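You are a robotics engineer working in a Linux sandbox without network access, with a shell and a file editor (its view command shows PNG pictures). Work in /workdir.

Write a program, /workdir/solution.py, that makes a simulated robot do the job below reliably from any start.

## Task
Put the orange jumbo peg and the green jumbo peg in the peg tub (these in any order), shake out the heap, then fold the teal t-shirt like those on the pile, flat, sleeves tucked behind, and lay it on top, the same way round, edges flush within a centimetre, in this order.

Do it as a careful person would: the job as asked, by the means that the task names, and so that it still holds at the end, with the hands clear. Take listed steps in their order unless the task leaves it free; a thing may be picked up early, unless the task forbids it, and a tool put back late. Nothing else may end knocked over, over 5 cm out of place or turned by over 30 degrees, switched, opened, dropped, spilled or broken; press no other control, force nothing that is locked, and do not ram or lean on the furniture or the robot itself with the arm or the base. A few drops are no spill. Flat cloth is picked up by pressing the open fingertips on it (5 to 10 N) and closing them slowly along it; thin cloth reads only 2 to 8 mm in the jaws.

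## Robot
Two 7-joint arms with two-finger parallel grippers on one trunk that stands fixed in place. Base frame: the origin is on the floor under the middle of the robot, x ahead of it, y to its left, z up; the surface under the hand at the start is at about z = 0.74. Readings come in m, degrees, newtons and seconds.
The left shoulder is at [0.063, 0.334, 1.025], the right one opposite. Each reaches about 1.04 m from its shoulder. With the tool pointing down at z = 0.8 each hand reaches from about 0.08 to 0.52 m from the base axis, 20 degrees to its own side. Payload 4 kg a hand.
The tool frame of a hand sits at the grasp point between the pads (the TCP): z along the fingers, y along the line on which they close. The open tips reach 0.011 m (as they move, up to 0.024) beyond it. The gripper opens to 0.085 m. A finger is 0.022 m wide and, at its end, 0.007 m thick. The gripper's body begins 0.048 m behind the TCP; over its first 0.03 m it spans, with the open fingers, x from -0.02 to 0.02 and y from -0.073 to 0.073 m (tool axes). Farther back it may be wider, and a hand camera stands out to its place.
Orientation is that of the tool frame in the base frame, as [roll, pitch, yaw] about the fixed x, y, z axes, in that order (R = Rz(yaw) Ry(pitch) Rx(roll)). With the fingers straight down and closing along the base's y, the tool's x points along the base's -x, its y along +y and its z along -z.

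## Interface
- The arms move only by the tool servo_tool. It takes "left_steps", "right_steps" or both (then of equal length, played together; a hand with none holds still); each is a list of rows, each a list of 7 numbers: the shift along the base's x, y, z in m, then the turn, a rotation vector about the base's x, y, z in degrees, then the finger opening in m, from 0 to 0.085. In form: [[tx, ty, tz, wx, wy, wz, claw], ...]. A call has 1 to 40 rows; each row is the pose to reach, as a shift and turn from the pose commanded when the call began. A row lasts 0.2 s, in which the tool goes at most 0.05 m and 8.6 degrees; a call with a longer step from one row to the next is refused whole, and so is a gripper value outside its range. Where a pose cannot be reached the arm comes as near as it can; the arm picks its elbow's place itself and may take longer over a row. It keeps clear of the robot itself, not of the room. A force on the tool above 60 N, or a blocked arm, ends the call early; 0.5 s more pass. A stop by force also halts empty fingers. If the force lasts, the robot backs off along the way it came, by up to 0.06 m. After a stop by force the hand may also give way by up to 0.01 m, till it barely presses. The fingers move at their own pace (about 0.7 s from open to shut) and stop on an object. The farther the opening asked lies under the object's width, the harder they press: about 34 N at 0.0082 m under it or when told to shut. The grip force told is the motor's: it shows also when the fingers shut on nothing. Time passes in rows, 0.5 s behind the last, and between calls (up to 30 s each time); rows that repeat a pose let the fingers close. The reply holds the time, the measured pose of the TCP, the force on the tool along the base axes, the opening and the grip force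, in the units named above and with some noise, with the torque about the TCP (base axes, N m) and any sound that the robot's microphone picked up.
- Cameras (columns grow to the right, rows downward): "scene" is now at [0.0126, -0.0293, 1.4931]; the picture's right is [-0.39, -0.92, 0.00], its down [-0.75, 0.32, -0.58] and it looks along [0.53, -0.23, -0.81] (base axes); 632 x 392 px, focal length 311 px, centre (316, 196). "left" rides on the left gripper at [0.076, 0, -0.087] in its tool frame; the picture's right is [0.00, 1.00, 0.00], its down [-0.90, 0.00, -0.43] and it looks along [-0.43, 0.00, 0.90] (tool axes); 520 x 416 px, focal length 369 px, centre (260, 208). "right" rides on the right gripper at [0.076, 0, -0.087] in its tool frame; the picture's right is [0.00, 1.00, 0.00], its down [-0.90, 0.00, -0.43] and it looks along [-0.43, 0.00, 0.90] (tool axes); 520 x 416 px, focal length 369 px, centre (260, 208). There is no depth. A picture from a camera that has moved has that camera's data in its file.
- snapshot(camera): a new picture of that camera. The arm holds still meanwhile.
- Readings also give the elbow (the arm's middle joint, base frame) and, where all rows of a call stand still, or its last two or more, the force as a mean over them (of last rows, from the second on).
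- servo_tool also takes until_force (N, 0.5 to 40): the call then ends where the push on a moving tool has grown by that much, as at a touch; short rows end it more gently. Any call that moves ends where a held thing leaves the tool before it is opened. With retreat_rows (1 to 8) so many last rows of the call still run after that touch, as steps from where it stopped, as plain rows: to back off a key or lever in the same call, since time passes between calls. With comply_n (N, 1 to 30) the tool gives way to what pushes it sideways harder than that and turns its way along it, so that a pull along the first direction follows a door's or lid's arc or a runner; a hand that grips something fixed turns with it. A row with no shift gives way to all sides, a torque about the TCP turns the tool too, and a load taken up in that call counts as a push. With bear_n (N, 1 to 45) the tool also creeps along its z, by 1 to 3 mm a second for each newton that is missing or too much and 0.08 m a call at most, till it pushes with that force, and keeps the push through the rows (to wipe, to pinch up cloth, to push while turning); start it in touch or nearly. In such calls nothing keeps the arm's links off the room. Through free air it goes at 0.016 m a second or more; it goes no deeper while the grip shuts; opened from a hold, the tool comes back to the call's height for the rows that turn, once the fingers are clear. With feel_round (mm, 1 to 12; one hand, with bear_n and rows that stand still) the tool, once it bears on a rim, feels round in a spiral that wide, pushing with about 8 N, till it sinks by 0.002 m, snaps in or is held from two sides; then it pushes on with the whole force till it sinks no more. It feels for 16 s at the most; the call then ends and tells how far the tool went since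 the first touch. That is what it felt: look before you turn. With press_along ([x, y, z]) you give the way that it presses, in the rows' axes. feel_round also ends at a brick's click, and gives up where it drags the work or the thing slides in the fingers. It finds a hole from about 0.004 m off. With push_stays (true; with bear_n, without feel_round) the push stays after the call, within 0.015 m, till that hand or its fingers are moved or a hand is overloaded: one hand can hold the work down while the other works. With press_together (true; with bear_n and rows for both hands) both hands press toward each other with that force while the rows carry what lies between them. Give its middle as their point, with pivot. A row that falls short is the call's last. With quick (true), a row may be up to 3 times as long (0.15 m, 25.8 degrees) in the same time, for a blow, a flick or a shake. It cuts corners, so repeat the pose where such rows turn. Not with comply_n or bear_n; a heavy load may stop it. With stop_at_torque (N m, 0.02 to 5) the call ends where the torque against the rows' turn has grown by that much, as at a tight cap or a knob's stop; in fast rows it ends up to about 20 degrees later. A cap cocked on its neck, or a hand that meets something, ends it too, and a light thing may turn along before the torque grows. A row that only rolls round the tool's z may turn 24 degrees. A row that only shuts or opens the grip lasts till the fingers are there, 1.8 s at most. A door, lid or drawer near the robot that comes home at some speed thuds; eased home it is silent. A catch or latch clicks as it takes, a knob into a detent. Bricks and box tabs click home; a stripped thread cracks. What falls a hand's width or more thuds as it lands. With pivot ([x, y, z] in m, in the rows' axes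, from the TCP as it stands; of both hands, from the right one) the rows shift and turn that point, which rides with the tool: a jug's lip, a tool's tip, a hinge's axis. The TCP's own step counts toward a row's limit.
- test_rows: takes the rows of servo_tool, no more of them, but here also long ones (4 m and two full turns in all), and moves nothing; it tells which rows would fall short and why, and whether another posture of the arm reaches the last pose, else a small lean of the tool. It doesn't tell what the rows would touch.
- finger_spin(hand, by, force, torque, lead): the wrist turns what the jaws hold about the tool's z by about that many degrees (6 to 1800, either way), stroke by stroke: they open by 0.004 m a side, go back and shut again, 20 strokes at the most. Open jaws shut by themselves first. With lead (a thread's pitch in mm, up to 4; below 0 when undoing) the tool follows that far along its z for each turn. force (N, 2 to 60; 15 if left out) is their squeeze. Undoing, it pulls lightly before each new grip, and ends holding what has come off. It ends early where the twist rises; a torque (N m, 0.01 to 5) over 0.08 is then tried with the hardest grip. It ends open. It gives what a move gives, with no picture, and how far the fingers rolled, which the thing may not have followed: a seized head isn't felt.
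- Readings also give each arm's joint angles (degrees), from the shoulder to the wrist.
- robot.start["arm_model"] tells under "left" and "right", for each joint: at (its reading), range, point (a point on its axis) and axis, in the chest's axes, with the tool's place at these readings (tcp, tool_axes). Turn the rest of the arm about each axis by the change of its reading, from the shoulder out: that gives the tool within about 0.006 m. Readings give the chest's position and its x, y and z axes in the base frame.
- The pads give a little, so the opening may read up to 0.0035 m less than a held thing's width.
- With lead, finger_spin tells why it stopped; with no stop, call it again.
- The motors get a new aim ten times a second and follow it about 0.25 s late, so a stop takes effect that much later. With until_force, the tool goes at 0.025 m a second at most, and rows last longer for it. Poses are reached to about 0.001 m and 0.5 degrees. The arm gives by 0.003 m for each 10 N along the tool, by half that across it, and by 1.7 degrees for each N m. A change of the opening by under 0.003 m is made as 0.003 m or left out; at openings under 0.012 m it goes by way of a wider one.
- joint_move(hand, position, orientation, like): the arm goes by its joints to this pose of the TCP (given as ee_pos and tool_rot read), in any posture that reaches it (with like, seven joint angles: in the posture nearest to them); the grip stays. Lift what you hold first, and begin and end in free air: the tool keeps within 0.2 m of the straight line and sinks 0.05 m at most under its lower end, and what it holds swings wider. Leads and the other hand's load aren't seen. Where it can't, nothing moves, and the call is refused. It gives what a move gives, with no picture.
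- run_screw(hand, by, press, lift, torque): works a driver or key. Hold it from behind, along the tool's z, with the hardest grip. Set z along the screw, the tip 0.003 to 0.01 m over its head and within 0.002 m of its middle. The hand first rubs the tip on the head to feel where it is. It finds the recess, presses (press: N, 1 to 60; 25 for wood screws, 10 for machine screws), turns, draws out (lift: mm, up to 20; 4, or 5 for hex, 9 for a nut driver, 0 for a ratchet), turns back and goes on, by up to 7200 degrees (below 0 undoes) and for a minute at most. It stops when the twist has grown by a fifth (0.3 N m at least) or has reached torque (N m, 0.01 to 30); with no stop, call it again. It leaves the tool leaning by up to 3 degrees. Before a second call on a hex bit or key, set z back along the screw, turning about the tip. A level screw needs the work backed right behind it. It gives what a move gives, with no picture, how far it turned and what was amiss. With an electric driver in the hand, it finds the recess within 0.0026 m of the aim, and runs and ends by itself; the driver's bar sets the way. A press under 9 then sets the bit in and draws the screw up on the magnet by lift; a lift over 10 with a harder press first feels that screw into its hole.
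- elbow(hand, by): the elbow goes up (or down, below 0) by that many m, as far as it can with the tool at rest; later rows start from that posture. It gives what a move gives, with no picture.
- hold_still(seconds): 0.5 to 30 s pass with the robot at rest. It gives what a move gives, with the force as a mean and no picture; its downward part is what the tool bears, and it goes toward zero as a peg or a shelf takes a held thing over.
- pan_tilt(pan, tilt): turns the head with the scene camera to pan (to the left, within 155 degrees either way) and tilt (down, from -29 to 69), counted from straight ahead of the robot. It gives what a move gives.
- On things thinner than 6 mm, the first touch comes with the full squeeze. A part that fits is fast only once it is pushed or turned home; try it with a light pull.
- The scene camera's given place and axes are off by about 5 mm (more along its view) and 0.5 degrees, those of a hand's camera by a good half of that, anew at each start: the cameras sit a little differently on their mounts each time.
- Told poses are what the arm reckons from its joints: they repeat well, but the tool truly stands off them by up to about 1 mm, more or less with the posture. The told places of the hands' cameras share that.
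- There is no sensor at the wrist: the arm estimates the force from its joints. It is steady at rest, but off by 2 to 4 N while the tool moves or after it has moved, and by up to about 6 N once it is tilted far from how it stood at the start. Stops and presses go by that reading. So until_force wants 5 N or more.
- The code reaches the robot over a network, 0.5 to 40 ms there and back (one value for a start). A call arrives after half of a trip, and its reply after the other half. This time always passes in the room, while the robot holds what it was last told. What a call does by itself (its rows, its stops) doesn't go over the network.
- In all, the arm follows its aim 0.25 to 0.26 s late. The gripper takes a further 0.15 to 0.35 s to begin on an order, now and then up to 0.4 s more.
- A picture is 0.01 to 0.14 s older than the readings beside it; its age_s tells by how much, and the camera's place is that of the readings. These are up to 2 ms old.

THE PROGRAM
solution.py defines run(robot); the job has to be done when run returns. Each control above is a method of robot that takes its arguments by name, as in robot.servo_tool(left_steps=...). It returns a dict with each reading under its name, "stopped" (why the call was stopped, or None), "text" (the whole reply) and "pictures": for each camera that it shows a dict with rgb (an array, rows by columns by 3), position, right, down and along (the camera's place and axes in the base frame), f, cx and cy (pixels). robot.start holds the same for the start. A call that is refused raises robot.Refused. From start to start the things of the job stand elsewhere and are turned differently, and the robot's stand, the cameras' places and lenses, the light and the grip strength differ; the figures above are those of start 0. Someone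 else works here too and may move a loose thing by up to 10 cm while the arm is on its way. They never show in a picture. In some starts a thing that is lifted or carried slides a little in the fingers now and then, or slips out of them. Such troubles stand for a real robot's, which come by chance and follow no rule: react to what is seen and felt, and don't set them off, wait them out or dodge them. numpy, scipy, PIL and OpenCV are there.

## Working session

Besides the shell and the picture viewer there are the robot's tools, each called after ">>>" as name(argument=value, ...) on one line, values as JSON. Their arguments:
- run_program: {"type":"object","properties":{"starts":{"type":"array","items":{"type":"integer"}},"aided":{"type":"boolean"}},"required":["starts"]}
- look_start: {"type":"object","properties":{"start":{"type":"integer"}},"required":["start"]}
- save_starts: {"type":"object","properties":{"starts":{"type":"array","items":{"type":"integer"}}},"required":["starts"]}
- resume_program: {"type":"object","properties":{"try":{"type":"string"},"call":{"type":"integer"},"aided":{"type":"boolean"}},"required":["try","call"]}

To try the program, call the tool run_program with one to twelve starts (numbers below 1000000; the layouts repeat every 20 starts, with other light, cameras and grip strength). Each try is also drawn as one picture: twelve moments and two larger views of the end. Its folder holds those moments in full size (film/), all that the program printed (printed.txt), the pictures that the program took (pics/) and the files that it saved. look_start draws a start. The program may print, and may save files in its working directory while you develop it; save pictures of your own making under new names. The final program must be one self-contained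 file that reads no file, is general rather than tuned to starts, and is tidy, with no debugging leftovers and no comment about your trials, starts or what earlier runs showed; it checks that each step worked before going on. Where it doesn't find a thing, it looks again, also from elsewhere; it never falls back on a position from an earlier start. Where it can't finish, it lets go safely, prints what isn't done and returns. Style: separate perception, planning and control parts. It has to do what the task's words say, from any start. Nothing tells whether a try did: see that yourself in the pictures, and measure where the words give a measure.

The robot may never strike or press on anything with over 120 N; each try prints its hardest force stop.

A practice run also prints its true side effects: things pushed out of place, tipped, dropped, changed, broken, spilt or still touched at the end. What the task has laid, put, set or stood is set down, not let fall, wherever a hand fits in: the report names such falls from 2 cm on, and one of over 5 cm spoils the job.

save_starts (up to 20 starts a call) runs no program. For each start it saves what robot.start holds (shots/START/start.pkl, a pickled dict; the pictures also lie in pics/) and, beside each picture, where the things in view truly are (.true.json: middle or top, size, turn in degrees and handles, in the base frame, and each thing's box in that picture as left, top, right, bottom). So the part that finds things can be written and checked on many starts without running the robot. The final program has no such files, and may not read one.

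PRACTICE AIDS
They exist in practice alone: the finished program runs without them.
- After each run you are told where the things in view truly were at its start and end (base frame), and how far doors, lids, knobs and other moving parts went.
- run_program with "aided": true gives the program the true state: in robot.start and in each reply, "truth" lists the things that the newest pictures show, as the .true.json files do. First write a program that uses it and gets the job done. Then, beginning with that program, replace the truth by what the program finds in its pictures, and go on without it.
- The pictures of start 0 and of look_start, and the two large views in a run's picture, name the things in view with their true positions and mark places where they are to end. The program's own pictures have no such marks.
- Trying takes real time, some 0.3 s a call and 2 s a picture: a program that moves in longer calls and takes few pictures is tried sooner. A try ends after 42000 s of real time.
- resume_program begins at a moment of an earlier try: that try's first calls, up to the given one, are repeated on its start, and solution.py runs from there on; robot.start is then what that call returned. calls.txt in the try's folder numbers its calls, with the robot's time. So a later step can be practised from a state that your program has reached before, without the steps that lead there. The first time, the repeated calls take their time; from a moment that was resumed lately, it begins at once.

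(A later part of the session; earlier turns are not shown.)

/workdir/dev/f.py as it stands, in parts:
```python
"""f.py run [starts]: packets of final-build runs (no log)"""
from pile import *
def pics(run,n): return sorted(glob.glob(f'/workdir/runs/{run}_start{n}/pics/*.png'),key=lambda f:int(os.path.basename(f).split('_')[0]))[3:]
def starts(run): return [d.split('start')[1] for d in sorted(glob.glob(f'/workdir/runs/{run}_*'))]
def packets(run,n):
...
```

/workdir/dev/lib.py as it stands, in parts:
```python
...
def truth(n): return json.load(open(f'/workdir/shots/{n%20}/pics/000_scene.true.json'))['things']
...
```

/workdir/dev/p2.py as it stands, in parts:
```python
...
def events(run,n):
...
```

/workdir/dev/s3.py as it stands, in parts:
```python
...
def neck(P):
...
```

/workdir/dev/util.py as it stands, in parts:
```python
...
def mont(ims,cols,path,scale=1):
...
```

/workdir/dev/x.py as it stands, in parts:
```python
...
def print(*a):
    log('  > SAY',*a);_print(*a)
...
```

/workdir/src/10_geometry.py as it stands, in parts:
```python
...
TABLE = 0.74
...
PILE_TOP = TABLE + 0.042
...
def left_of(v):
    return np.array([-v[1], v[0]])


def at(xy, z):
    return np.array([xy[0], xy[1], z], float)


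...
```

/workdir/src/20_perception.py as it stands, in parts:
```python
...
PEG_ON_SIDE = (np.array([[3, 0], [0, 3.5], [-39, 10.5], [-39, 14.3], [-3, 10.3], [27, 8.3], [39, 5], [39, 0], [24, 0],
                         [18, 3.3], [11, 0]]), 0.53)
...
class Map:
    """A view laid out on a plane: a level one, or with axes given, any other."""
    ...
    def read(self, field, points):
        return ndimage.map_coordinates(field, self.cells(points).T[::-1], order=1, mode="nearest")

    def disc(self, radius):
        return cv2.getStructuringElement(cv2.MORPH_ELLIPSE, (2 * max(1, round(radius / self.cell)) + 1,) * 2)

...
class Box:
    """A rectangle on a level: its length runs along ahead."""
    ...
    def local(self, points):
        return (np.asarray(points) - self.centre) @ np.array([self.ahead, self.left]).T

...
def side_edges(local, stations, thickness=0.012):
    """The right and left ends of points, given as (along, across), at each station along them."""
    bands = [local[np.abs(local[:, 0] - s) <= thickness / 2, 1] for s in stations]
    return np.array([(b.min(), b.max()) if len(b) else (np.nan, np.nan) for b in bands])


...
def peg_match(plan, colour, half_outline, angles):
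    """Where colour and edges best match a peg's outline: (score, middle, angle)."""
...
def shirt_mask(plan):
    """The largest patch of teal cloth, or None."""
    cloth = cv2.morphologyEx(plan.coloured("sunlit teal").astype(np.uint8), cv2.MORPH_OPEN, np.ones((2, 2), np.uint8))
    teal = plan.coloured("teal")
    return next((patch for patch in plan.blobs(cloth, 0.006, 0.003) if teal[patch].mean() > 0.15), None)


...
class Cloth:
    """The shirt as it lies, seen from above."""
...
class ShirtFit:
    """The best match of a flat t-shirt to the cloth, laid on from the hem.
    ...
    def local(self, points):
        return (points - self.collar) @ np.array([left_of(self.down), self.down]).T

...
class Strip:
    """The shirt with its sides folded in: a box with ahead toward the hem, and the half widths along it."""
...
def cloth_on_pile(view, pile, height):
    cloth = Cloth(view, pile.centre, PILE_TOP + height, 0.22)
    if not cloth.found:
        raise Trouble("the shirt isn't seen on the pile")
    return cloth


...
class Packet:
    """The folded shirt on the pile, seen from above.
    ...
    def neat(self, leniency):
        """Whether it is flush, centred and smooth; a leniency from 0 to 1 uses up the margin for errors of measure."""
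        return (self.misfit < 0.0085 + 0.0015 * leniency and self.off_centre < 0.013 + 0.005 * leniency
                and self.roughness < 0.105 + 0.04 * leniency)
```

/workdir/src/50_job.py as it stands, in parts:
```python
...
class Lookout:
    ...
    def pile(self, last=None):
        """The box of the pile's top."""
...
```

View /workdir/view/a.png

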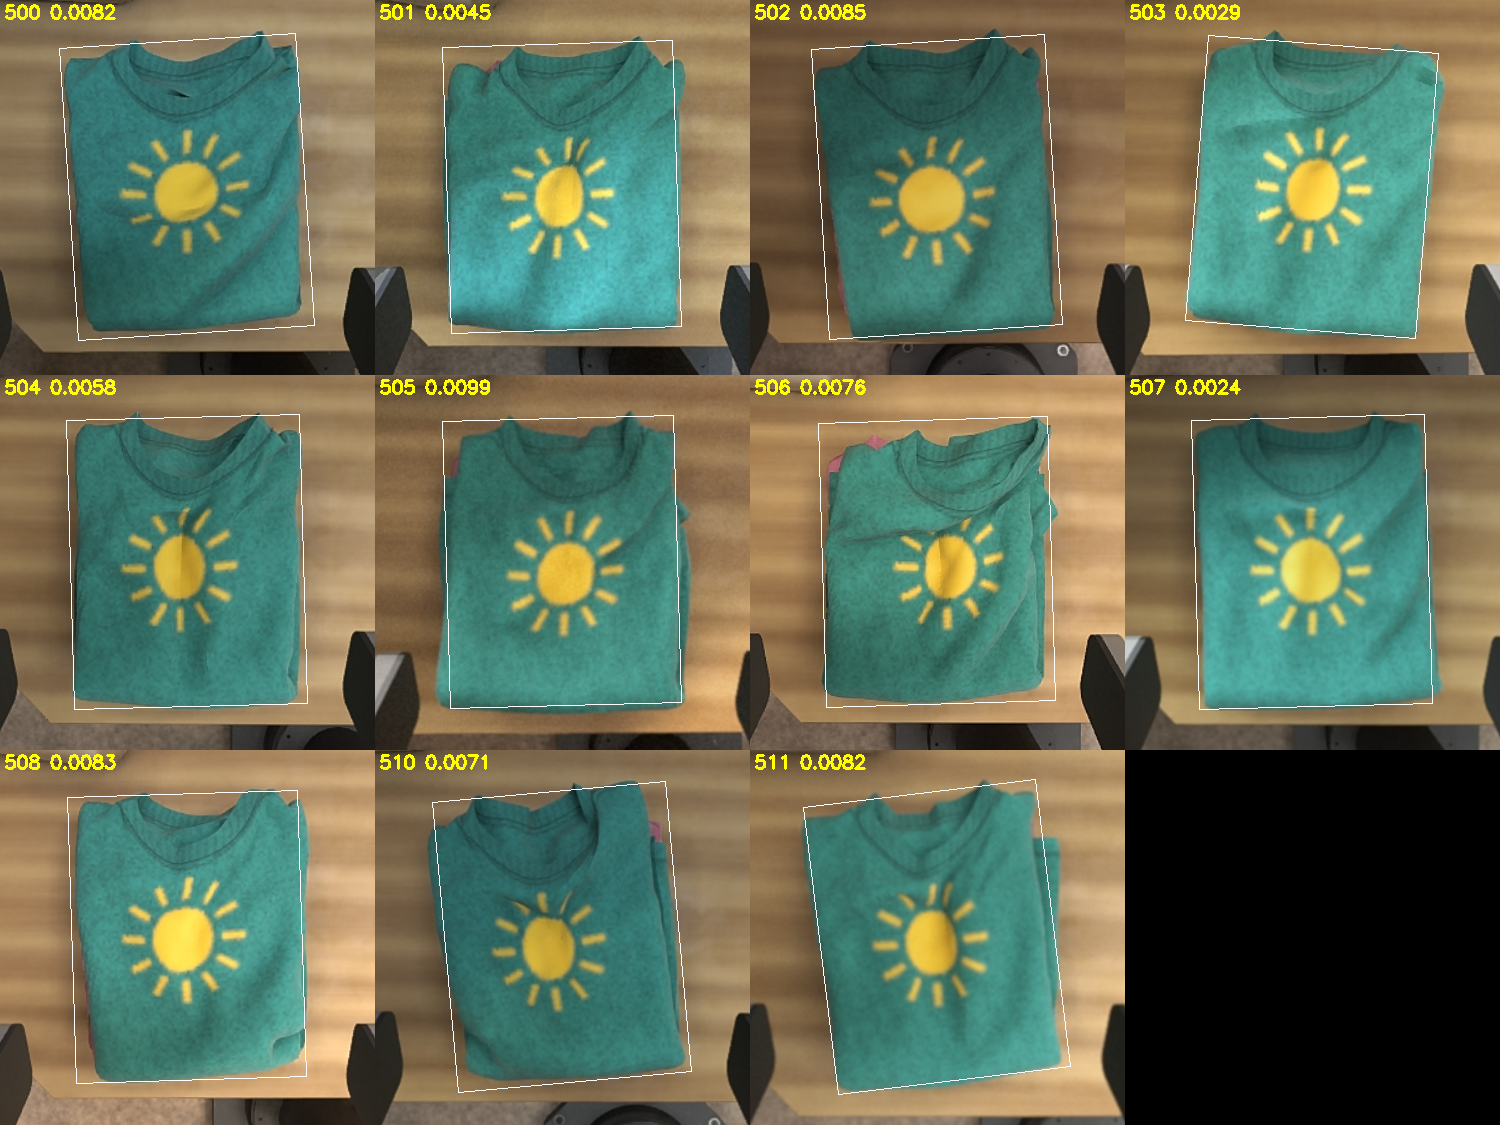

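View /workdir/view/b.png

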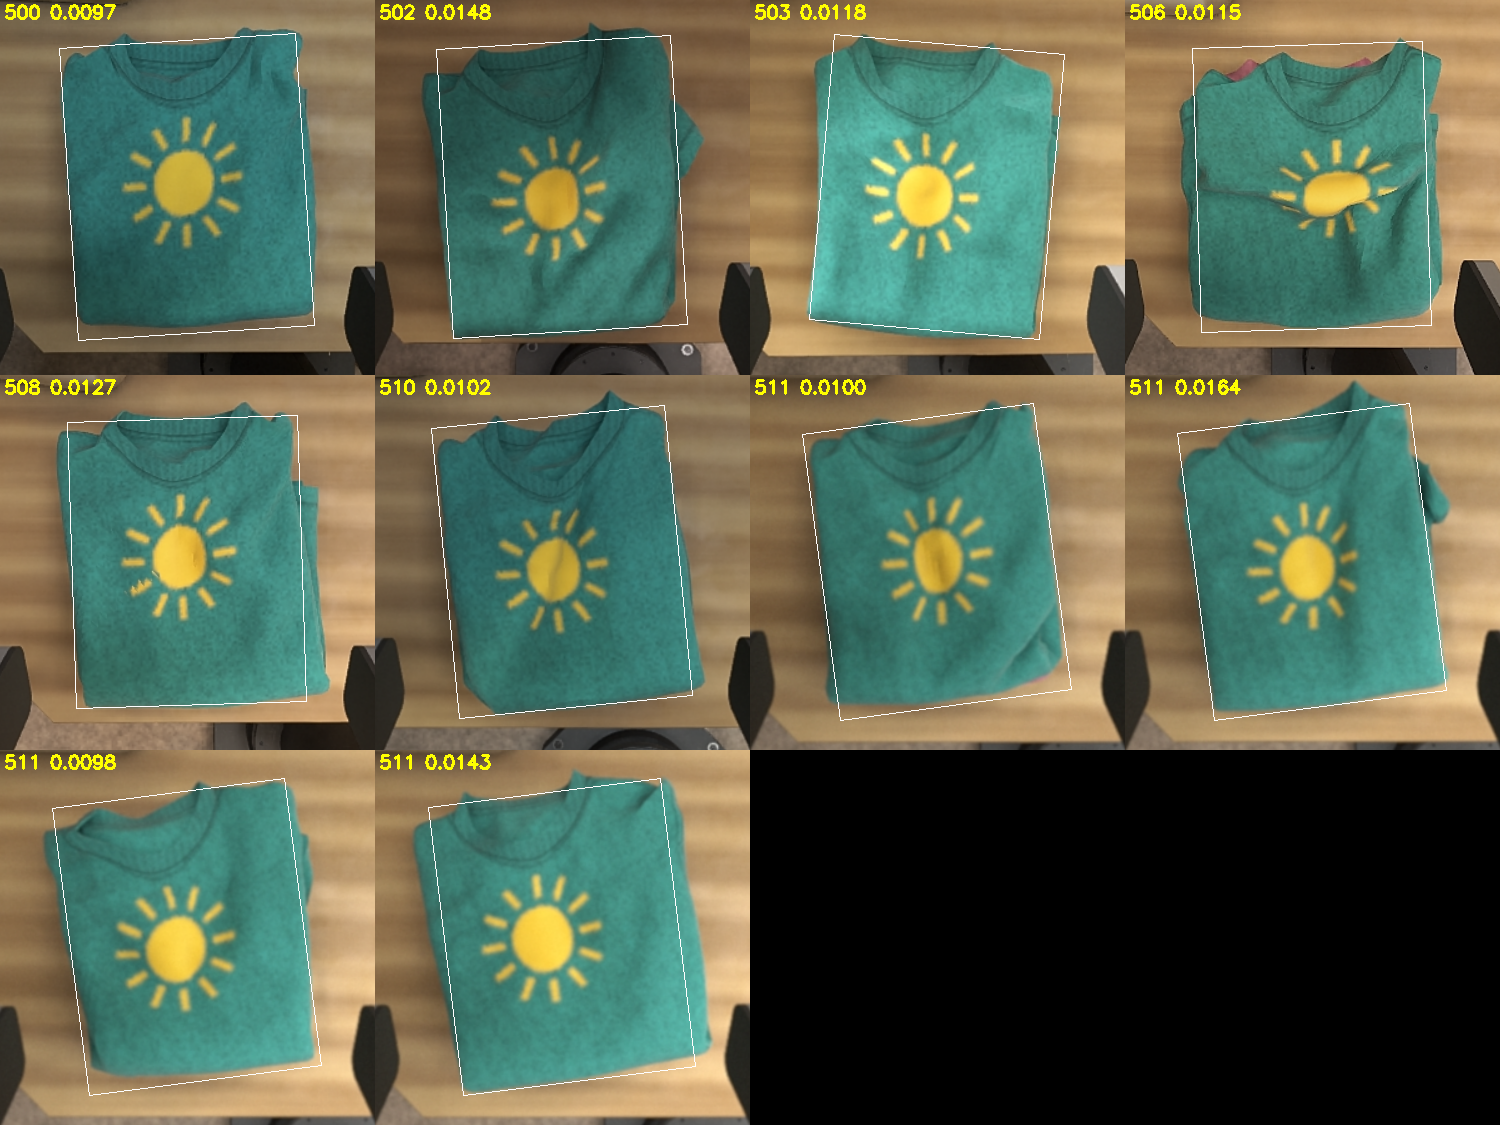

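```bash
cd /workdir/dev; cat > k.py <<'E'
from f import *
ims=[]
for n,ks in (('509',(3,7,8,9,10)),('508',(3,7,8,9,10,11,12,13,14,15,16))):
    fs=pics('024',n)
    for k in ks:
        f=fs[k];v=V(f)
        if 'right' not in f: continue
        m=Map(v,at(v.position[:2],TABLE+.023),.27,.002)
        r=peg_match(m,'orange',PEG_ON_SIDE[0],range(0,360,6))
        t=[x['middle'] for x in truth(int(n)) if 'jumbo' in x['name']]
        r2=peg_match(Map(v,at([.469,-.33],TABLE+.023),.055,.002),'orange',PEG_ON_SIDE[0],range(0,360,6))
        print(n,os.path.basename(f),v.position,r,r2)
        if len(ims)<9:
            im=(v.rgb*255).astype('u1').copy();cv2.putText(im,n+' '+os.path.basename(f),(4,18),0,.6,(255,255,0),2);ims.append(im)
mont(ims,3,'/workdir/view/a.png',1)
E
python3 k.py; sed -n 155,166p ../src/20_perception.py
```

```text
def peg_match(plan, colour, half_outline, angles):
    """Where colour and edges best match a peg's outline: (score, middle, angle)."""
    red, green, blue = cv2.split(cv2.GaussianBlur(plan.rgb, (0, 0), 0.5))
    if colour == "orange":
        tint = np.maximum(red - green - np.maximum(0.9 * (green - blue), 2.5 * (blue - green)), -0.1) + 0.6 * red
    else:
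        tint = np.maximum(green - np.maximum(red, blue), 0.0)
    edges = edge_field(plan.rgb, 0.03)
    outline = np.vstack([half_outline, half_outline[::-1] * [1, -1]]) / 1000
    best, size = (0.0, None, 0), round(0.048 / plan.cell)Traceback (most recent call last):
  File "/workdir/dev/k.py", line 10, in <module>
    t=[x['middle'] for x in truth(int(n)) if 'jumbo' in x['name']]
       ~^^^^^^^^^^
KeyError: 'middle'
```

View /workdir/view/a.png

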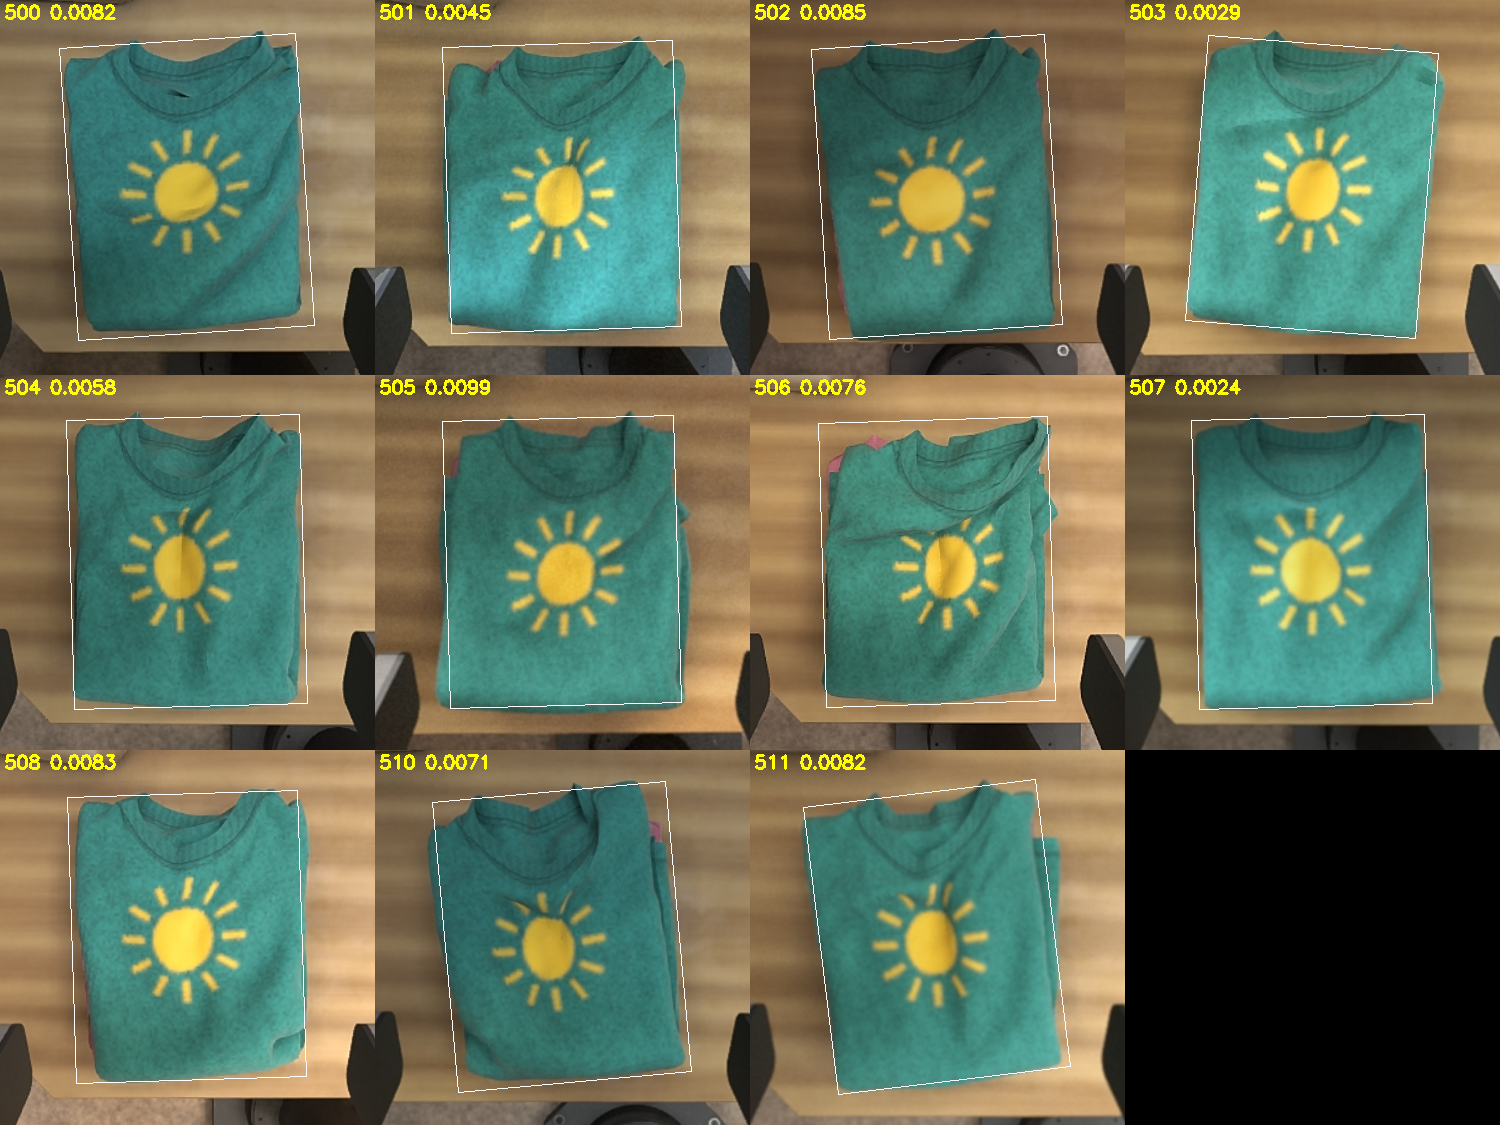

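```bash
cd /workdir/dev; sed -i "/t=\[x\['middle'\]/d" k.py; python3 k.py
```

```text
509 013_right.png [ 0.47  -0.327  1.162] (0.4499577581882477, array([ 0.254, -0.327]), 264) (0.3462793827056885, array([ 0.472, -0.335]), 282)
509 034_right.png [ 0.472 -0.337  1.162] (0.5416272282600403, array([ 0.615, -0.337]), 84) (0.3180771768093109, array([ 0.456, -0.339]), 282)
509 037_right.png [ 0.624 -0.261  0.984] (0.4411535859107971, array([ 0.596, -0.253]), 0) (0.40276432037353516, array([ 0.48 , -0.331]), 276)
509 041_right.png [ 0.474 -0.335  1.162] (0.5375064611434937, array([ 0.616, -0.331]), 84) (0.38809651136398315, array([ 0.47 , -0.335]), 270)
509 044_right.png [ 0.624 -0.256  0.984] (0.42066827416419983, array([ 0.646, -0.37 ]), 264) (0.4106959104537964, array([ 0.48 , -0.331]), 276)
508 013_right.png [ 0.462 -0.293  1.161] (0.6956825256347656, array([ 0.474, -0.333]), 294) (0.7012656331062317, array([ 0.474, -0.333]), 294)
508 034_right.png [ 0.469 -0.298  1.162] (0.5671358108520508, array([ 0.593, -0.288]), 288) (0.5402966737747192, array([ 0.472, -0.331]), 294)
508 037_right.png [ 0.619 -0.362  0.984] (0.5006179213523865, array([ 0.587, -0.288]), 288) (0.4905835688114166, array([ 0.474, -0.341]), 306)
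508 041_right.png [ 0.469 -0.298  1.161] (0.5585883855819702, array([ 0.593, -0.288]), 288) (0.48160889744758606, array([ 0.472, -0.331]), 294)
508 044_right.png [ 0.619 -0.361  0.983] (0.4759674370288849, array([ 0.465, -0.325]), 294) (0.4794727861881256, array([ 0.468, -0.333]), 294)
508 048_right.png [ 0.47  -0.297  1.162] (0.7135840654373169, array([ 0.474, -0.333]), 294) (0.6943559646606445, array([ 0.474, -0.333]), 294)
508 051_right.png [ 0.506 -0.403  0.983] (0.7303914427757263, array([ 0.47 , -0.335]), 294) (0.7303914427757263, array([ 0.47 , -0.335]), 294)
508 059_right.png [ 0.578 -0.382  0.927] (0.48525264859199524, array([ 0.66 , -0.292]), 282) (0.3216654062271118, array([ 0.496, -0.361]), 336)
508 067_right.png [ 0.469 -0.297  1.162] (0.8598834276199341, array([ 0.553, -0.303]), 288) (0.3310733139514923, array([ 0.442, -0.293]), 6)
508 071_right.png [ 0.457 -0.009  1.322] (0.4318898916244507, array([0.419, 0.203]), 180) (0.33191725611686707, array([ 0.5  , -0.329]), 294)
```

View /workdir/view/a.png

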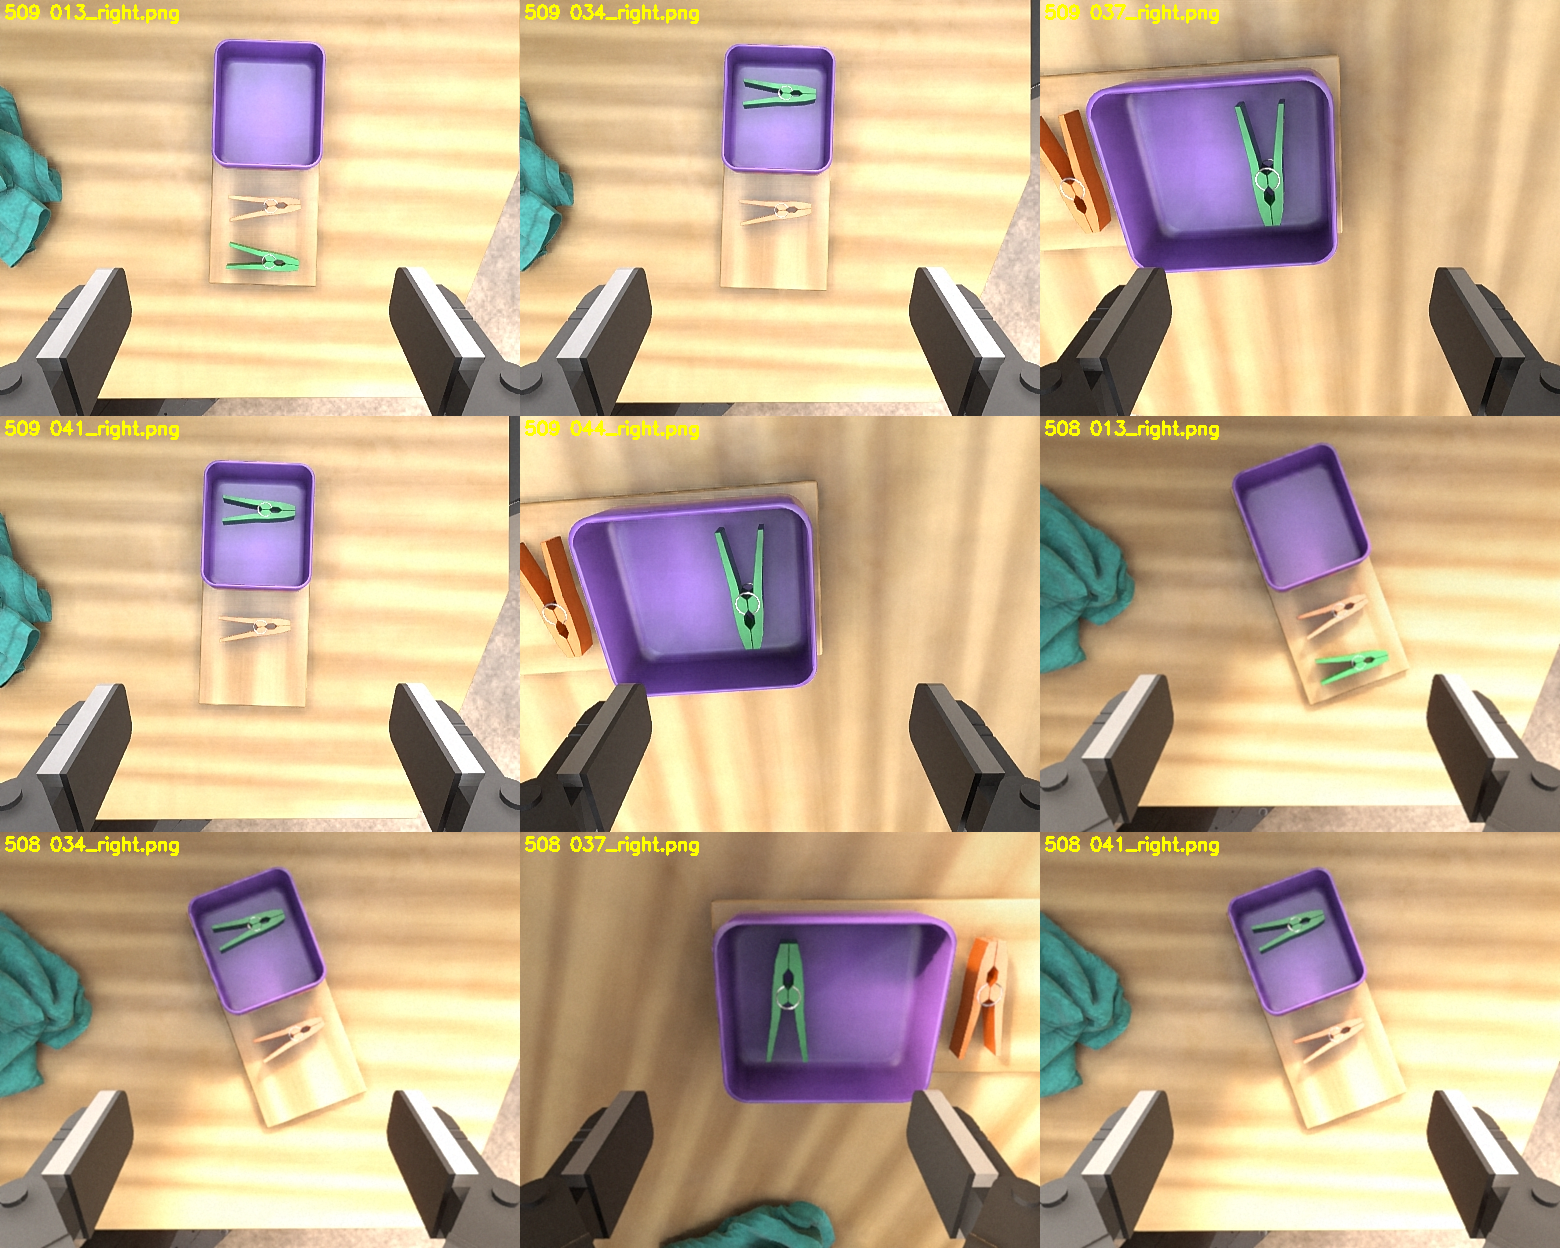

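```bash
cd /workdir; grep -v -E "s (servo_tool|joint_move|snapshot|pan_tilt)$" runs/024_start50[26]/calls.txt | head; cd dev; cat > k.py <<'E'
from f import *
for n in ('502','506'):
    fs=pics('024',n);C=[l.split() for l in open(f'/workdir/runs/024_start{n}/calls.txt')]
    k=0;line=''
    for c in C:
        if c[3]=='snapshot':
            v=V(fs[k]);h=v.position[2]-TABLE;s=''
            if 'scene' not in fs[k] and h>.5:
                cl=Cloth(v,v.position[:2]+[.07,0]);s=f'A{cl.area:.3f}{"F" if cl.front_up else ""}' if cl.found else 'none'
                print(n,line,'#'+c[0],c[1],os.path.basename(fs[k])[:-4],s);line=''
            else: line+='_'
            k+=1
        else: line+=c[3][0]
E
python3 k.py
```

```text
502 jjp_j_j_j_j_j_ssssss_ssssj_j_ssssss_ssssj_j_j #46 93.0 057_right A0.027
502 jjsssssj_jsssjsssj_jsssssssssjsjj #80 192.1 102_right A0.091
502 j #82 194.5 105_right A0.091
502 jjjsssssssssjsjj #99 248.3 126_right A0.105
502 j #101 250.2 128_right A0.104
502 jjjsssssp_ssssjsjj #120 300.6 149_right A0.132
502 j #122 301.7 151_right A0.132
502 j #124 303.2 153_right A0.131
502 jjjsssss_ssssjsjj #142 362.2 174_right A0.141
502 j #144 363.4 176_right A0.141
502 jjjssssssjsjj #158 399.2 191_right A0.111
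502 jjsjjp_j #167 424.2 202_right A0.111
502 j #169 425.4 204_right A0.110
502 jjsssssj_jsssjsssj_jsssssssssjsjj #203 530.3 242_right A0.067
502 j #205 532.7 244_right A0.066
502 jjjsssssssssjsjj #222 586.2 262_right A0.113
502 jjjsssssp_ssssjsjj #241 632.6 282_right A0.125
502 jjjsssssssssjsjj #258 681.0 301_right A0.134
502 j #260 682.2 303_right A0.134
502 jjjsssss_ssssjsjj #278 729.9 321_right A0.142
502 j #280 731.0 323_right A0.141
502 jjjssssssjsjj #294 766.5 338_right A0.112
502 jjsssssssjsjj_jp_j #313 816.7 359_right A0.081
502 jjjssssss_sss_s_sssjsj_jp_j #341 889.0 388_left A0.050F
502 jsssssj_jsssjsssj_jsssssssssjsjj #374 995.1 423_right A0.088F
502 j #376 997.6 425_right A0.087F
502 jjjsssssjsssssjj #393 1050.2 443_right A0.024
502 jjsssssj_jsssjsssj_jsssssssssjsjj #427 1154.6 479_right A0.095F
502 j #429 1156.6 481_right A0.094F
502 jjjsssssssssjsjj #446 1210.8 498_right A0.105
502 jjjssssp_ssssjsjj #464 1264.6 517_right A0.137
502 j #466 1265.7 519_right A0.136
502 j #468 1267.2 521_right A0.136
502 jjjsssss_ssssjsjj #486 1324.3 539_right A0.142
502 j #488 1325.5 541_right A0.142
502 j #490 1327.0 543_right A0.142
502 jjjssssssjsjj #504 1363.9 557_right A0.114
502 jjsjjp_j #513 1391.1 568_right A0.114
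502 j #515 1392.5 570_right A0.114
502 jjsssssj_jsssjsssj_jsssssssssjsjj #549 1494.1 605_right A0.100
502 j #551 1496.2 607_right A0.100
502 jjjsssssssssjsjj #568 1544.3 625_right A0.109
502 j #570 1546.4 627_right A0.109
502 jjjsssssp_ssssjsjj #589 1597.2 646_right A0.127
502 jjjssssssssjsjj #605 1645.6 662_right A0.135
502 j #607 1646.8 664_right A0.134
502 jjjsssss_ssssjsjj #625 1696.2 683_right A0.139
502 j #627 1697.4 685_right A0.139
502 jjjssssssjsjj #641 1735.9 699_right A0.109
502 jjjssssssjsjj_jp_j #660 1789.4 719_right A0.079
506 jjp_j_j_j_j_j_ssssss_ssssj_j_ssssssjj_j_ssssss_ssssj_j_j #57 129.9 072_right A0.025
506 jjsssssj_jsssjsssj_jsssssssssjsjj #91 234.4 115_right A0.074F
506 j #93 236.7 117_right A0.073F
506 jjjsssssssssjsjj #110 287.6 138_right A0.109
506 jjjsssssp_ssssjsjj #129 344.9 159_right A0.129
506 j #131 346.1 161_right A0.130
506 j #133 347.5 163_right A0.130
506 jjjsssss_ssssjsjj #151 396.9 183_right A0.137
506 j #153 398.2 185_right A0.137
506 jjjssssssjsjj #167 434.4 200_right A0.111
506 jjsssssssjsjj_jp_j #186 489.7 222_right A0.075
506 jjjssssss_sss_sss_s_ss_sssjsj_jp_j #221 578.7 259_left A0.048F
506 jsssssj_jsssjsssj_jsssssssssjsjj #254 680.9 295_right A0.107
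506 j #256 682.9 297_right A0.106
506 jjjssssp_ssssjsjj #274 730.3 316_right A0.126
506 j #276 731.9 318_right A0.125
506 jjjsssssssssjsjj #293 776.3 336_right A0.129
506 jjjsssss_ssssjsjj #311 822.8 355_right A0.139
506 j #313 824.1 357_right A0.139
506 j #315 825.5 359_right A0.139
506 jjjssssssjsjj #329 863.3 374_right A0.114
506 jjsjjp_j #338 891.0 384_right A0.115
506 jjsssssj_jsssjsssj_jsssssssssjsjj #372 1001.6 420_right A0.088
506 j #374 1003.4 422_right A0.087
506 jjjsssssssssjsjj #391 1050.1 440_right A0.105
506 jjjsssssp_ssssjsjj #410 1100.7 459_right A0.118
506 j #412 1102.3 461_right A0.118
506 jjjsssssssssjsjj #429 1146.6 479_right A0.130
506 j #431 1148.0 481_right A0.130
506 jjjssss_ssssjsjj #448 1196.9 498_right A0.138
506 j #450 1198.2 500_right A0.138
506 jjjssssssjsjj #464 1234.5 514_right A0.116
506 jjsjjp_j #473 1262.9 525_right A0.116
506 jjsssssj_jsssjsssj_jsssssssssjsjj #507 1365.3 560_right A0.096
506 j #509 1367.0 562_right A0.095
506 jjjsssssssssjsjj #526 1416.5 580_right A0.101
506 jjjsssssp_ssssjsjj #545 1467.9 599_right A0.119
506 j #547 1469.5 601_right A0.119
506 jjjssss_ssssjsjj #564 1520.9 618_right A0.122
506 jjjssss_ssssjsjj #581 1572.8 635_right A0.122
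506 j #583 1574.3 637_right A0.121
506 jjjsssss_ssssjsjj #601 1626.0 655_right A0.122
506 j #603 1627.5 657_right A0.121
506 jjjssssssssjsjj #619 1673.7 673_right A0.132
506 j #621 1675.1 675_right A0.132
506 jjjsssss_ssssjsjj #639 1728.4 694_right A0.138
506 j #641 1729.7 696_right A0.138
506 jjjssssssjsjj #655 1766.3 710_right A0.114
506 jjjssssssjsjj_jp_j #674 1820.2 730_right A0.074
```

```bash
cd /workdir/dev; cat > k2.py <<'E'
"""cycles: flat -> first fold -> strip -> packet, from pictures alone"""
from f import *
import pickle
def cycles(run,n):
    fs=pics(run,n);P={k:(f,b) for f,b,k in packets(run,n)};seq=[];out=[]
    for k,f in enumerate(fs):
        if k in P and out and 'packet' not in out[-1]: out[-1]['packet']=P[k];out[-1]['mid']=fs[out[-1]['k']+1:k]
        if 'scene' in f: continue
        v=V(f)
        if v.position[2]-TABLE<.5: continue
        if len(seq)>1 and 'scene' in fs[k-1] and 'left' in fs[k-2] and k-2 not in P and abs(V(fs[k-2]).position[2]-TABLE-.42)<.01:
            C=lambda f:(lambda v:Cloth(v,v.position[:2]+[.07,0]))(V(f))
            j=-2
            while C(seq[j]).area<.125: j-=1
            out.append(dict(n=n,k=k,flat=seq[j],first=seq[-1],strip=f,cl=[C(seq[j]),C(seq[-1]),C(f)]))
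        seq.append(f)
    return out
if __name__=='__main__':
  R=[];ims=[]
  for run in sys.argv[1].split(','):
    for n in starts(run):
        for c in cycles(run,n):
            ft=ShirtFit(c['cl'][0]);st=np.array([.08,.12,.16,.2,.24,.28,.32,.36,.40])
            E=[1e3*side_edges(ft.local(x.points)[:,::-1],st) for x in c['cl']]
            s=Strip(c['cl'][2],ft.down);w=np.nan;off=np.nan;mis=np.nan
            if 'packet' in c:
                f,b=c['packet'];cl=cloth_on_pile(V(f),b,.008);w=1e3*(np.diff(side_edges(b.local(cl.points),np.arange(-.08,.061,.02))).mean()-b.width);p=Packet(V(f),b);mis=1e3*p.misfit
                off=1e3*b.local(cl.emblem)[1] if cl.front_up else np.nan
            r=[E[0][:3,1].max(),E[0][6:,1].mean(),E[0][:3,0].min(),E[0][6:,0].mean(),E[1][:4,1].mean(),E[1][5:,1].mean(),E[1][:3,0].min(),E[1][6:,0].mean(),E[2][:4,1].mean(),E[2][5:,1].mean(),E[2][:4,0].mean(),E[2][5:,0].mean(),2e3*s.halves.mean(),w,off,mis]
            R.append(r);print(n,' '.join('%5.0f'%x+(' |' if i in(3,7,11) else '') for i,x in enumerate(r)),''.join(os.path.basename(f).split('_')[1][0] for f in c.get('mid',[])))
  np.save('/tmp/R.npy',R)
E
echo "n  flat: Lsl Lhem Rsl Rhem | first: Ltop Lhem Rsl Rhem | strip: Ltop Lhem Rtop Rhem | width, packet dw, off, misfit"; python3 k2.py 023,024 2>&1 | tail -45
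```

```text
n  flat: Lsl Lhem Rsl Rhem | first: Ltop Lhem Rsl Rhem | strip: Ltop Lhem Rtop Rhem | width, packet dw, off, misfit
252   192   154  -190  -153 |   103   100  -185  -145 |    88    92   -99  -100 |   191    -1     8     7 rsss
253   190   157  -206  -155 |   103    93  -194  -141 |    95    91   -90   -92 |   185    -8    14    10 rsss
254   189   158  -234  -157 |   116   116  -230  -145 |   108   113   -80   -89 |   194    -1   -22    10 rrrsss
255   195   158  -193  -149 |   109   114  -185  -136 |    98   102   -92   -91 |   192    -3     4     7 rrs
256   181   160  -164  -160 |   106   108  -161  -147 |    92    89  -110  -117 |   205    30    16    27 rrss
257   195   157  -207  -142 |   106   109  -204  -136 |    95   100   -86   -88 |   185    -9     2     8 rrrsss
258   201   154  -193  -153 |   104   108  -187  -145 |    87    99   -94   -95 |   187    -9     4     9 rrs
259   193   159  -196  -159 |   102   114  -189  -142 |    87    99   -99   -94 |   190    -1     8     7 rss
261   197   162  -208  -161 |   103   112  -201  -144 |    90    98  -100   -97 |   193    -6     6     5 rrrs
262   194   155  -196  -150 |   102   100  -191  -141 |    86    95   -89   -85 |   178    -1    -8    10 rrsss
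265   200   158  -200  -158 |   106   110  -192  -145 |    94    98   -90  -101 |   191    10     2     9 rrss
500   198   158  -214  -154 |   108   112  -213  -140 |    95    96   -93   -91 |   188     5     2    10 rrsss
500   192   160  -188  -160 |   107   113  -182  -145 |    94    98   -93   -93 |   190   -11     0     8 rrss
501   188   158  -213  -151 |   102    98  -208  -143 |    94    98   -97  -103 |   196     2     2     4 rrs
502   186   160  -205  -158 |   107   102  -207  -143 |   100    95   -93   -91 |   189     8     9    15 rrs
502   188   160  -201  -158 |   104    91  -200  -151 |    95    90   -86   -97 |   185   -15     5     9 rs
503   182   157  -201  -158 |   102   112  -198  -149 |    93    98   -98   -97 |   192     1     9    12 rrss
503   192   158  -205  -155 |   104   107  -201  -144 |    91    92  -100   -99 |   191     0    -0     3 rss
504   198   154  -191  -150 |   128   112  -179  -140 |   117   102   -90   -98 |   203   nan   nan   nan 
504   183   158  -193  -158 |   101   113  -191  -147 |    91    99   -93   -99 |   191   -10     6     6 rs
505   195   157  -199  -152 |   101   105  -194  -142 |    87    94   -95  -102 |   189     9    -4    10 rss
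506   198   160  -215  -155 |   112   115  -212  -141 |   108   103   -76   -76 |   181    16   -18    11 rrrss
506   195   157  -200  -155 |   114   120  -191  -145 |    95   104   -77   -80 |   178    -9   -10     8 rrsss
507   194   159  -196  -158 |   102   109  -190  -149 |    90    94   -91  -105 |   189    -2     0     2 rrss
508   207   157  -206  -153 |   107   109  -198  -141 |    93    94   -97   -97 |   190    14     6    13 rsss
508   194   160  -194  -159 |   103   111  -192  -146 |    96    95   -95   -99 |   192    -8     2     8 rs
510   198   157  -193  -158 |   107   110  -186  -143 |    94    96   -91   -95 |   188     1     7    10 rrss
510   209   156  -222  -157 |   110   108  -216  -144 |    99    95   -85   -96 |   187    -5    11     7 rrs
511   193   155  -207  -157 |   106   114  -204  -144 |    97   106   -89   -90 |   191    -2    -2    10 rrsss
511   195   160  -193  -156 |   109   115  -185  -146 |   100   101   -91   -83 |   188     7     5    16 rrss
511   196   158  -209  -158 |   108   113  -208  -144 |   102    99   -99   -93 |   197     4     9    10 rss
511   210   158  -201  -157 |   107   112  -196  -147 |   106   102  -105   -98 |   205    21    16    14 rrss
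511   199   158  -206  -158 |   110   109  -199  -142 |    98    95   -88   -96 |   188     2     5     8 rs
```

```bash
cd /workdir/dev; cat > k3.py <<'E'
from f import *
import p2,re,pickle
D=[]
for run in ('021','022','023'):
    for n in starts(run):
        seen=0
        for l,f,b,k,fs,tr in p2.events(run,n):
            if l.startswith('OVERHANG') and 'neck' in tr and not(run=='023' and seen):
                seen=1;neck=eval(tr.split('neck ')[1].split(' open')[0]);D.append((n,f,b.centre,b.ahead,b.length,b.width,b.local(neck[:2])))
T={500:(.495,.168),501:(.504,.171),502:(.598,.118),503:(.513,.134),504:(.546,.326),505:(.559,.197),506:(.49,.108),507:(.503,.179),508:(.496,.273),510:(.65,.203),511:(.613,.335)}
for n,t in T.items():
    R=packets('024',n)
    for j,(f,b,k) in enumerate(R): D.append((str(n),f,b.centre,b.ahead,b.length,b.width,b.local(t) if j==len(R)-1 else np.array([np.nan]*2)))
pickle.dump(D,open('/tmp/D.pkl','wb'))
E
python3 k3.py; cat > k4.py <<'E'
from f import *
import pickle
def boxes():
    for n,f,c,a,l,w,t in pickle.load(open('/tmp/D.pkl','rb')):
        b=Box(np.array([[i*l/2,j*w/2] for i in(-1,1) for j in(-1,1)]*3)@np.array([a,left_of(a)])+c,a);yield n,f,b,t
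def collar(view,pile):
    plan = Map(view, at(pile.centre, PILE_TOP + 0.015), 0.13, 0.001)
    cloth = shirt_mask(plan)
    light = np.log(plan.rgb[..., 1] + plan.rgb[..., 2] + 0.05)
    seams=cv2.morphologyEx(cv2.GaussianBlur(light,(0,0),1.0),cv2.MORPH_BLACKHAT,plan.disc(0.003))
    seams=cv2.GaussianBlur(np.minimum(seams,.12)*cv2.erode(cloth.astype(np.uint8), plan.disc(0.004)),(0,0),3)
    a=np.radians(np.linspace(-75,75,31));best=[]
    for y in np.arange(-.04,.0401,.002):
        best.append((max(plan.read(seams,pile.centre+np.c_[x-.055*np.cos(a),y+w*np.sin(a)]@np.array([pile.ahead,pile.left])).mean() for x in np.arange(.09,.125,.003) for w in(.044,.05,.056)),y))
    return max(best)
if __name__=='__main__':
  for n,f,b,t in boxes():
    v=V(f);p=Packet(v,b)
    if not p.in_place: continue
    c=cloth_on_pile(v,b,.008);P=b.local(c.points)
    far=1e3*(side_edges(P[:,::-1],(-.075,-.06,.06,.075))[:,1]-b.length/2)
    s,y=collar(v,b)
    print(n,'ok' if p.neat(0) else 'le' if p.neat(1) else '  ',f'true {1e3*t[1]:4.0f} seam {1e3*y:4.0f} ({s:.3f}) print {1e3*b.local(c.emblem)[1]:4.0f} far',far.round().astype(int),f'r {p.roughness:.3f}')
E
python3 k4.py
```

```text
Traceback (most recent call last):
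  File "/workdir/dev/k3.py", line 7, in <module>
    for l,f,b,k,fs,tr in p2.events(run,n):
                         ~~~~~~~~~^^^^^^^
  File "/workdir/dev/p2.py", line 12, in events
    if l.startswith('  > ') and k>=0: E.append((l[4:],fs[k],pile,k,fs,tr))
                                                      ~~^^^
IndexError: list index out of range
Traceback (most recent call last):
  File "/workdir/dev/k4.py", line 17, in <module>
    for n,f,b,t in boxes():
                   ~~~~~^^
  File "/workdir/dev/k4.py", line 4, in boxes
    for n,f,c,a,l,w,t in pickle.load(open('/tmp/D.pkl','rb')):
                                     ~~~~^^^^^^^^^^^^^^^^^^^
FileNotFoundError: [Errno 2] No such file or directory: '/tmp/D.pkl'
```

```bash
cd /workdir/dev; for d in ../runs/02[1-4]_*; do echo -n "$(basename $d):$(ls $d/pics 2>/dev/null| wc -l) "; done; echo; ls ../runs | wc -l;  ls -d ../runs/*/pics | wc -l; ls ../shots | wc -l; df -h /workdir | tail -1
```

```text
021_start220:0 021_start221:0 021_start223:0 021_start224:0 021_start226:0 021_start229:0 021_start230:0 021_start231:0 021_start233:0 021_start234:0 021_start237:0 021_start239:0 022_start240:78 022_start241:78 022_start242:90 022_start243:84 022_start244:100 022_start245:82 022_start246:92 022_start247:88 022_start248:86 022_start249:80 022_start250:88 022_start251:84 023_start252:76 023_start253:84 023_start254:80 023_start255:74 023_start256:72 023_start257:84 023_start258:70 023_start259:76 023_start261:74 023_start262:80 023_start265:74 023_start266:70 024_start500:122 024_start501:80 024_start502:194 024_start503:110 024_start504:126 024_start505:66 024_start506:208 024_start507:74 024_start508:136 024_start509:56 024_start510:148 024_start511:260 
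147
36
20
/dev/vda        252G  2.4G   79G   3% /
```

```bash
cd /workdir; mkdir -p keep; cp -r runs/02[2-4]_* keep/; cd dev; sed -i "s/('021','022','023')/('022','023')/" k3.py; sed -i "s#/workdir/runs/{run}#/workdir/{'keep' if run<'025' else 'runs'}/{run}#g" f.py; sed -i "s#f'/workdir/{'keep' if run<'025' else 'runs'}/#f'/workdir/{where(run)}/#g" f.py; sed -i "s#^from pile import \*#from pile import *\nwhere=lambda run:'keep' if glob.glob(f'/workdir/keep/{run}_*') else 'runs'#" f.py; sed -i 's#/workdir/runs/#/workdir/keep/#' p2.py; python3 k3.py; python3 k4.py
```

```text
240 ok true  -15 seam   -2 (0.037) print    5 far [ -2  -1 -15 -12] r 0.054
242    true  -32 seam  -20 (0.031) print   -9 far [ -8 -11 -21 -19] r 0.168
243    true  -14 seam   -8 (0.028) print   -5 far [10 11  5  5] r 0.049
244 le true    3 seam    4 (0.043) print    6 far [-4  1  1 -7] r 0.059
245    true   -3 seam   -2 (0.030) print   -4 far [ 8 14 -2 -1] r 0.055
246    true  -21 seam  -12 (0.030) print   -6 far [ -1  -3 -21 -19] r 0.045
247    true  -24 seam  -18 (0.031) print    2 far [ -9 -17 -13 -17] r 0.071
248    true  -19 seam  -22 (0.033) print    4 far [-12  -9  -3  -3] r 0.061
249 ok true    2 seam    4 (0.037) print    4 far [ -6   0   0 -11] r 0.043
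250 le true   -9 seam   -2 (0.024) print    2 far [ 1  6  2 -4] r 0.111
251    true  -17 seam  -20 (0.038) print    9 far [ -4  -4 -17 -19] r 0.082
252 ok true    1 seam    6 (0.037) print    8 far [-11  -1 -10 -12] r 0.051
253 le true   19 seam   24 (0.036) print   14 far [0 2 6 0] r 0.044
254    true  -20 seam  -18 (0.049) print  -22 far [ 5  7  3 -2] r 0.087
255 ok true   11 seam   20 (0.032) print    4 far [ -1   1 -15 -16] r 0.052
256    true   15 seam   10 (0.031) print   16 far [-15  -3   6   4] r 0.229
257 ok true  -16 seam  -12 (0.035) print    2 far [-3 -1  1 -5] r 0.043
258 le true    7 seam   10 (0.033) print    4 far [ -3   3  -6 -14] r 0.088
259 ok true   19 seam   24 (0.034) print    8 far [  3   3  -4 -11] r 0.067
261 ok true   -3 seam    6 (0.038) print    6 far [ -1   6 -13 -16] r 0.064
262 le true  -16 seam  -18 (0.033) print   -8 far [ -5  -9 -12 -12] r 0.049
265 ok true  -19 seam  -12 (0.039) print    4 far [ 1  7 -4 -2] r 0.052
500 le true  nan seam    0 (0.044) print    2 far [ 5  8  3 -3] r 0.044
500 ok true  -16 seam   -4 (0.042) print    0 far [-3  3 -3 -8] r 0.075
501 ok true  -11 seam   -8 (0.041) print    2 far [ -4   4 -16 -12] r 0.061
502    true  nan seam   10 (0.037) print    9 far [  8   9  -2 -12] r 0.099
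502 le true   -1 seam    0 (0.041) print    5 far [-11   3  -3 -14] r 0.069
503    true  nan seam   20 (0.035) print    9 far [-14  -9  -2   2] r 0.053
503 ok true  -10 seam   -2 (0.037) print   -0 far [ 2  5  0 -5] r 0.056
504 ok true  -10 seam   -4 (0.040) print    6 far [-12   1  -2  -3] r 0.062
505 le true   -9 seam  -10 (0.035) print   -4 far [ -9   2  -7 -11] r 0.054
506    true  nan seam  -20 (0.044) print  -18 far [  2  -6 -24 -17] r 0.112
506 ok true  -30 seam  -24 (0.039) print  -10 far [ -2  -3 -18 -20] r 0.096
507 ok true   -2 seam   -2 (0.032) print    0 far [-6  1 -2 -3] r 0.071
508    true  nan seam    6 (0.042) print    6 far [ 3  6  5 -8] r 0.046
508 ok true  -11 seam   -4 (0.040) print    2 far [ 1  2 -4 -4] r 0.067
510    true  nan seam    2 (0.036) print    7 far [  3  13  -4 -10] r 0.044
510 ok true   19 seam   12 (0.036) print   11 far [  0   5   3 -10] r 0.056
511    true  nan seam   -2 (0.031) print   -2 far [ 0  6 -1 -6] r 0.058
511    true  nan seam    2 (0.031) print    5 far [  6  18  -4 -13] r 0.068
511 le true  nan seam   20 (0.032) print    9 far [ -1  -2  -4 -10] r 0.046
511    true  nan seam   24 (0.030) print   16 far [2 6 7 1] r 0.041
511 ok true   -6 seam    0 (0.029) print    5 far [-7  1 -4 -8] r 0.062
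```

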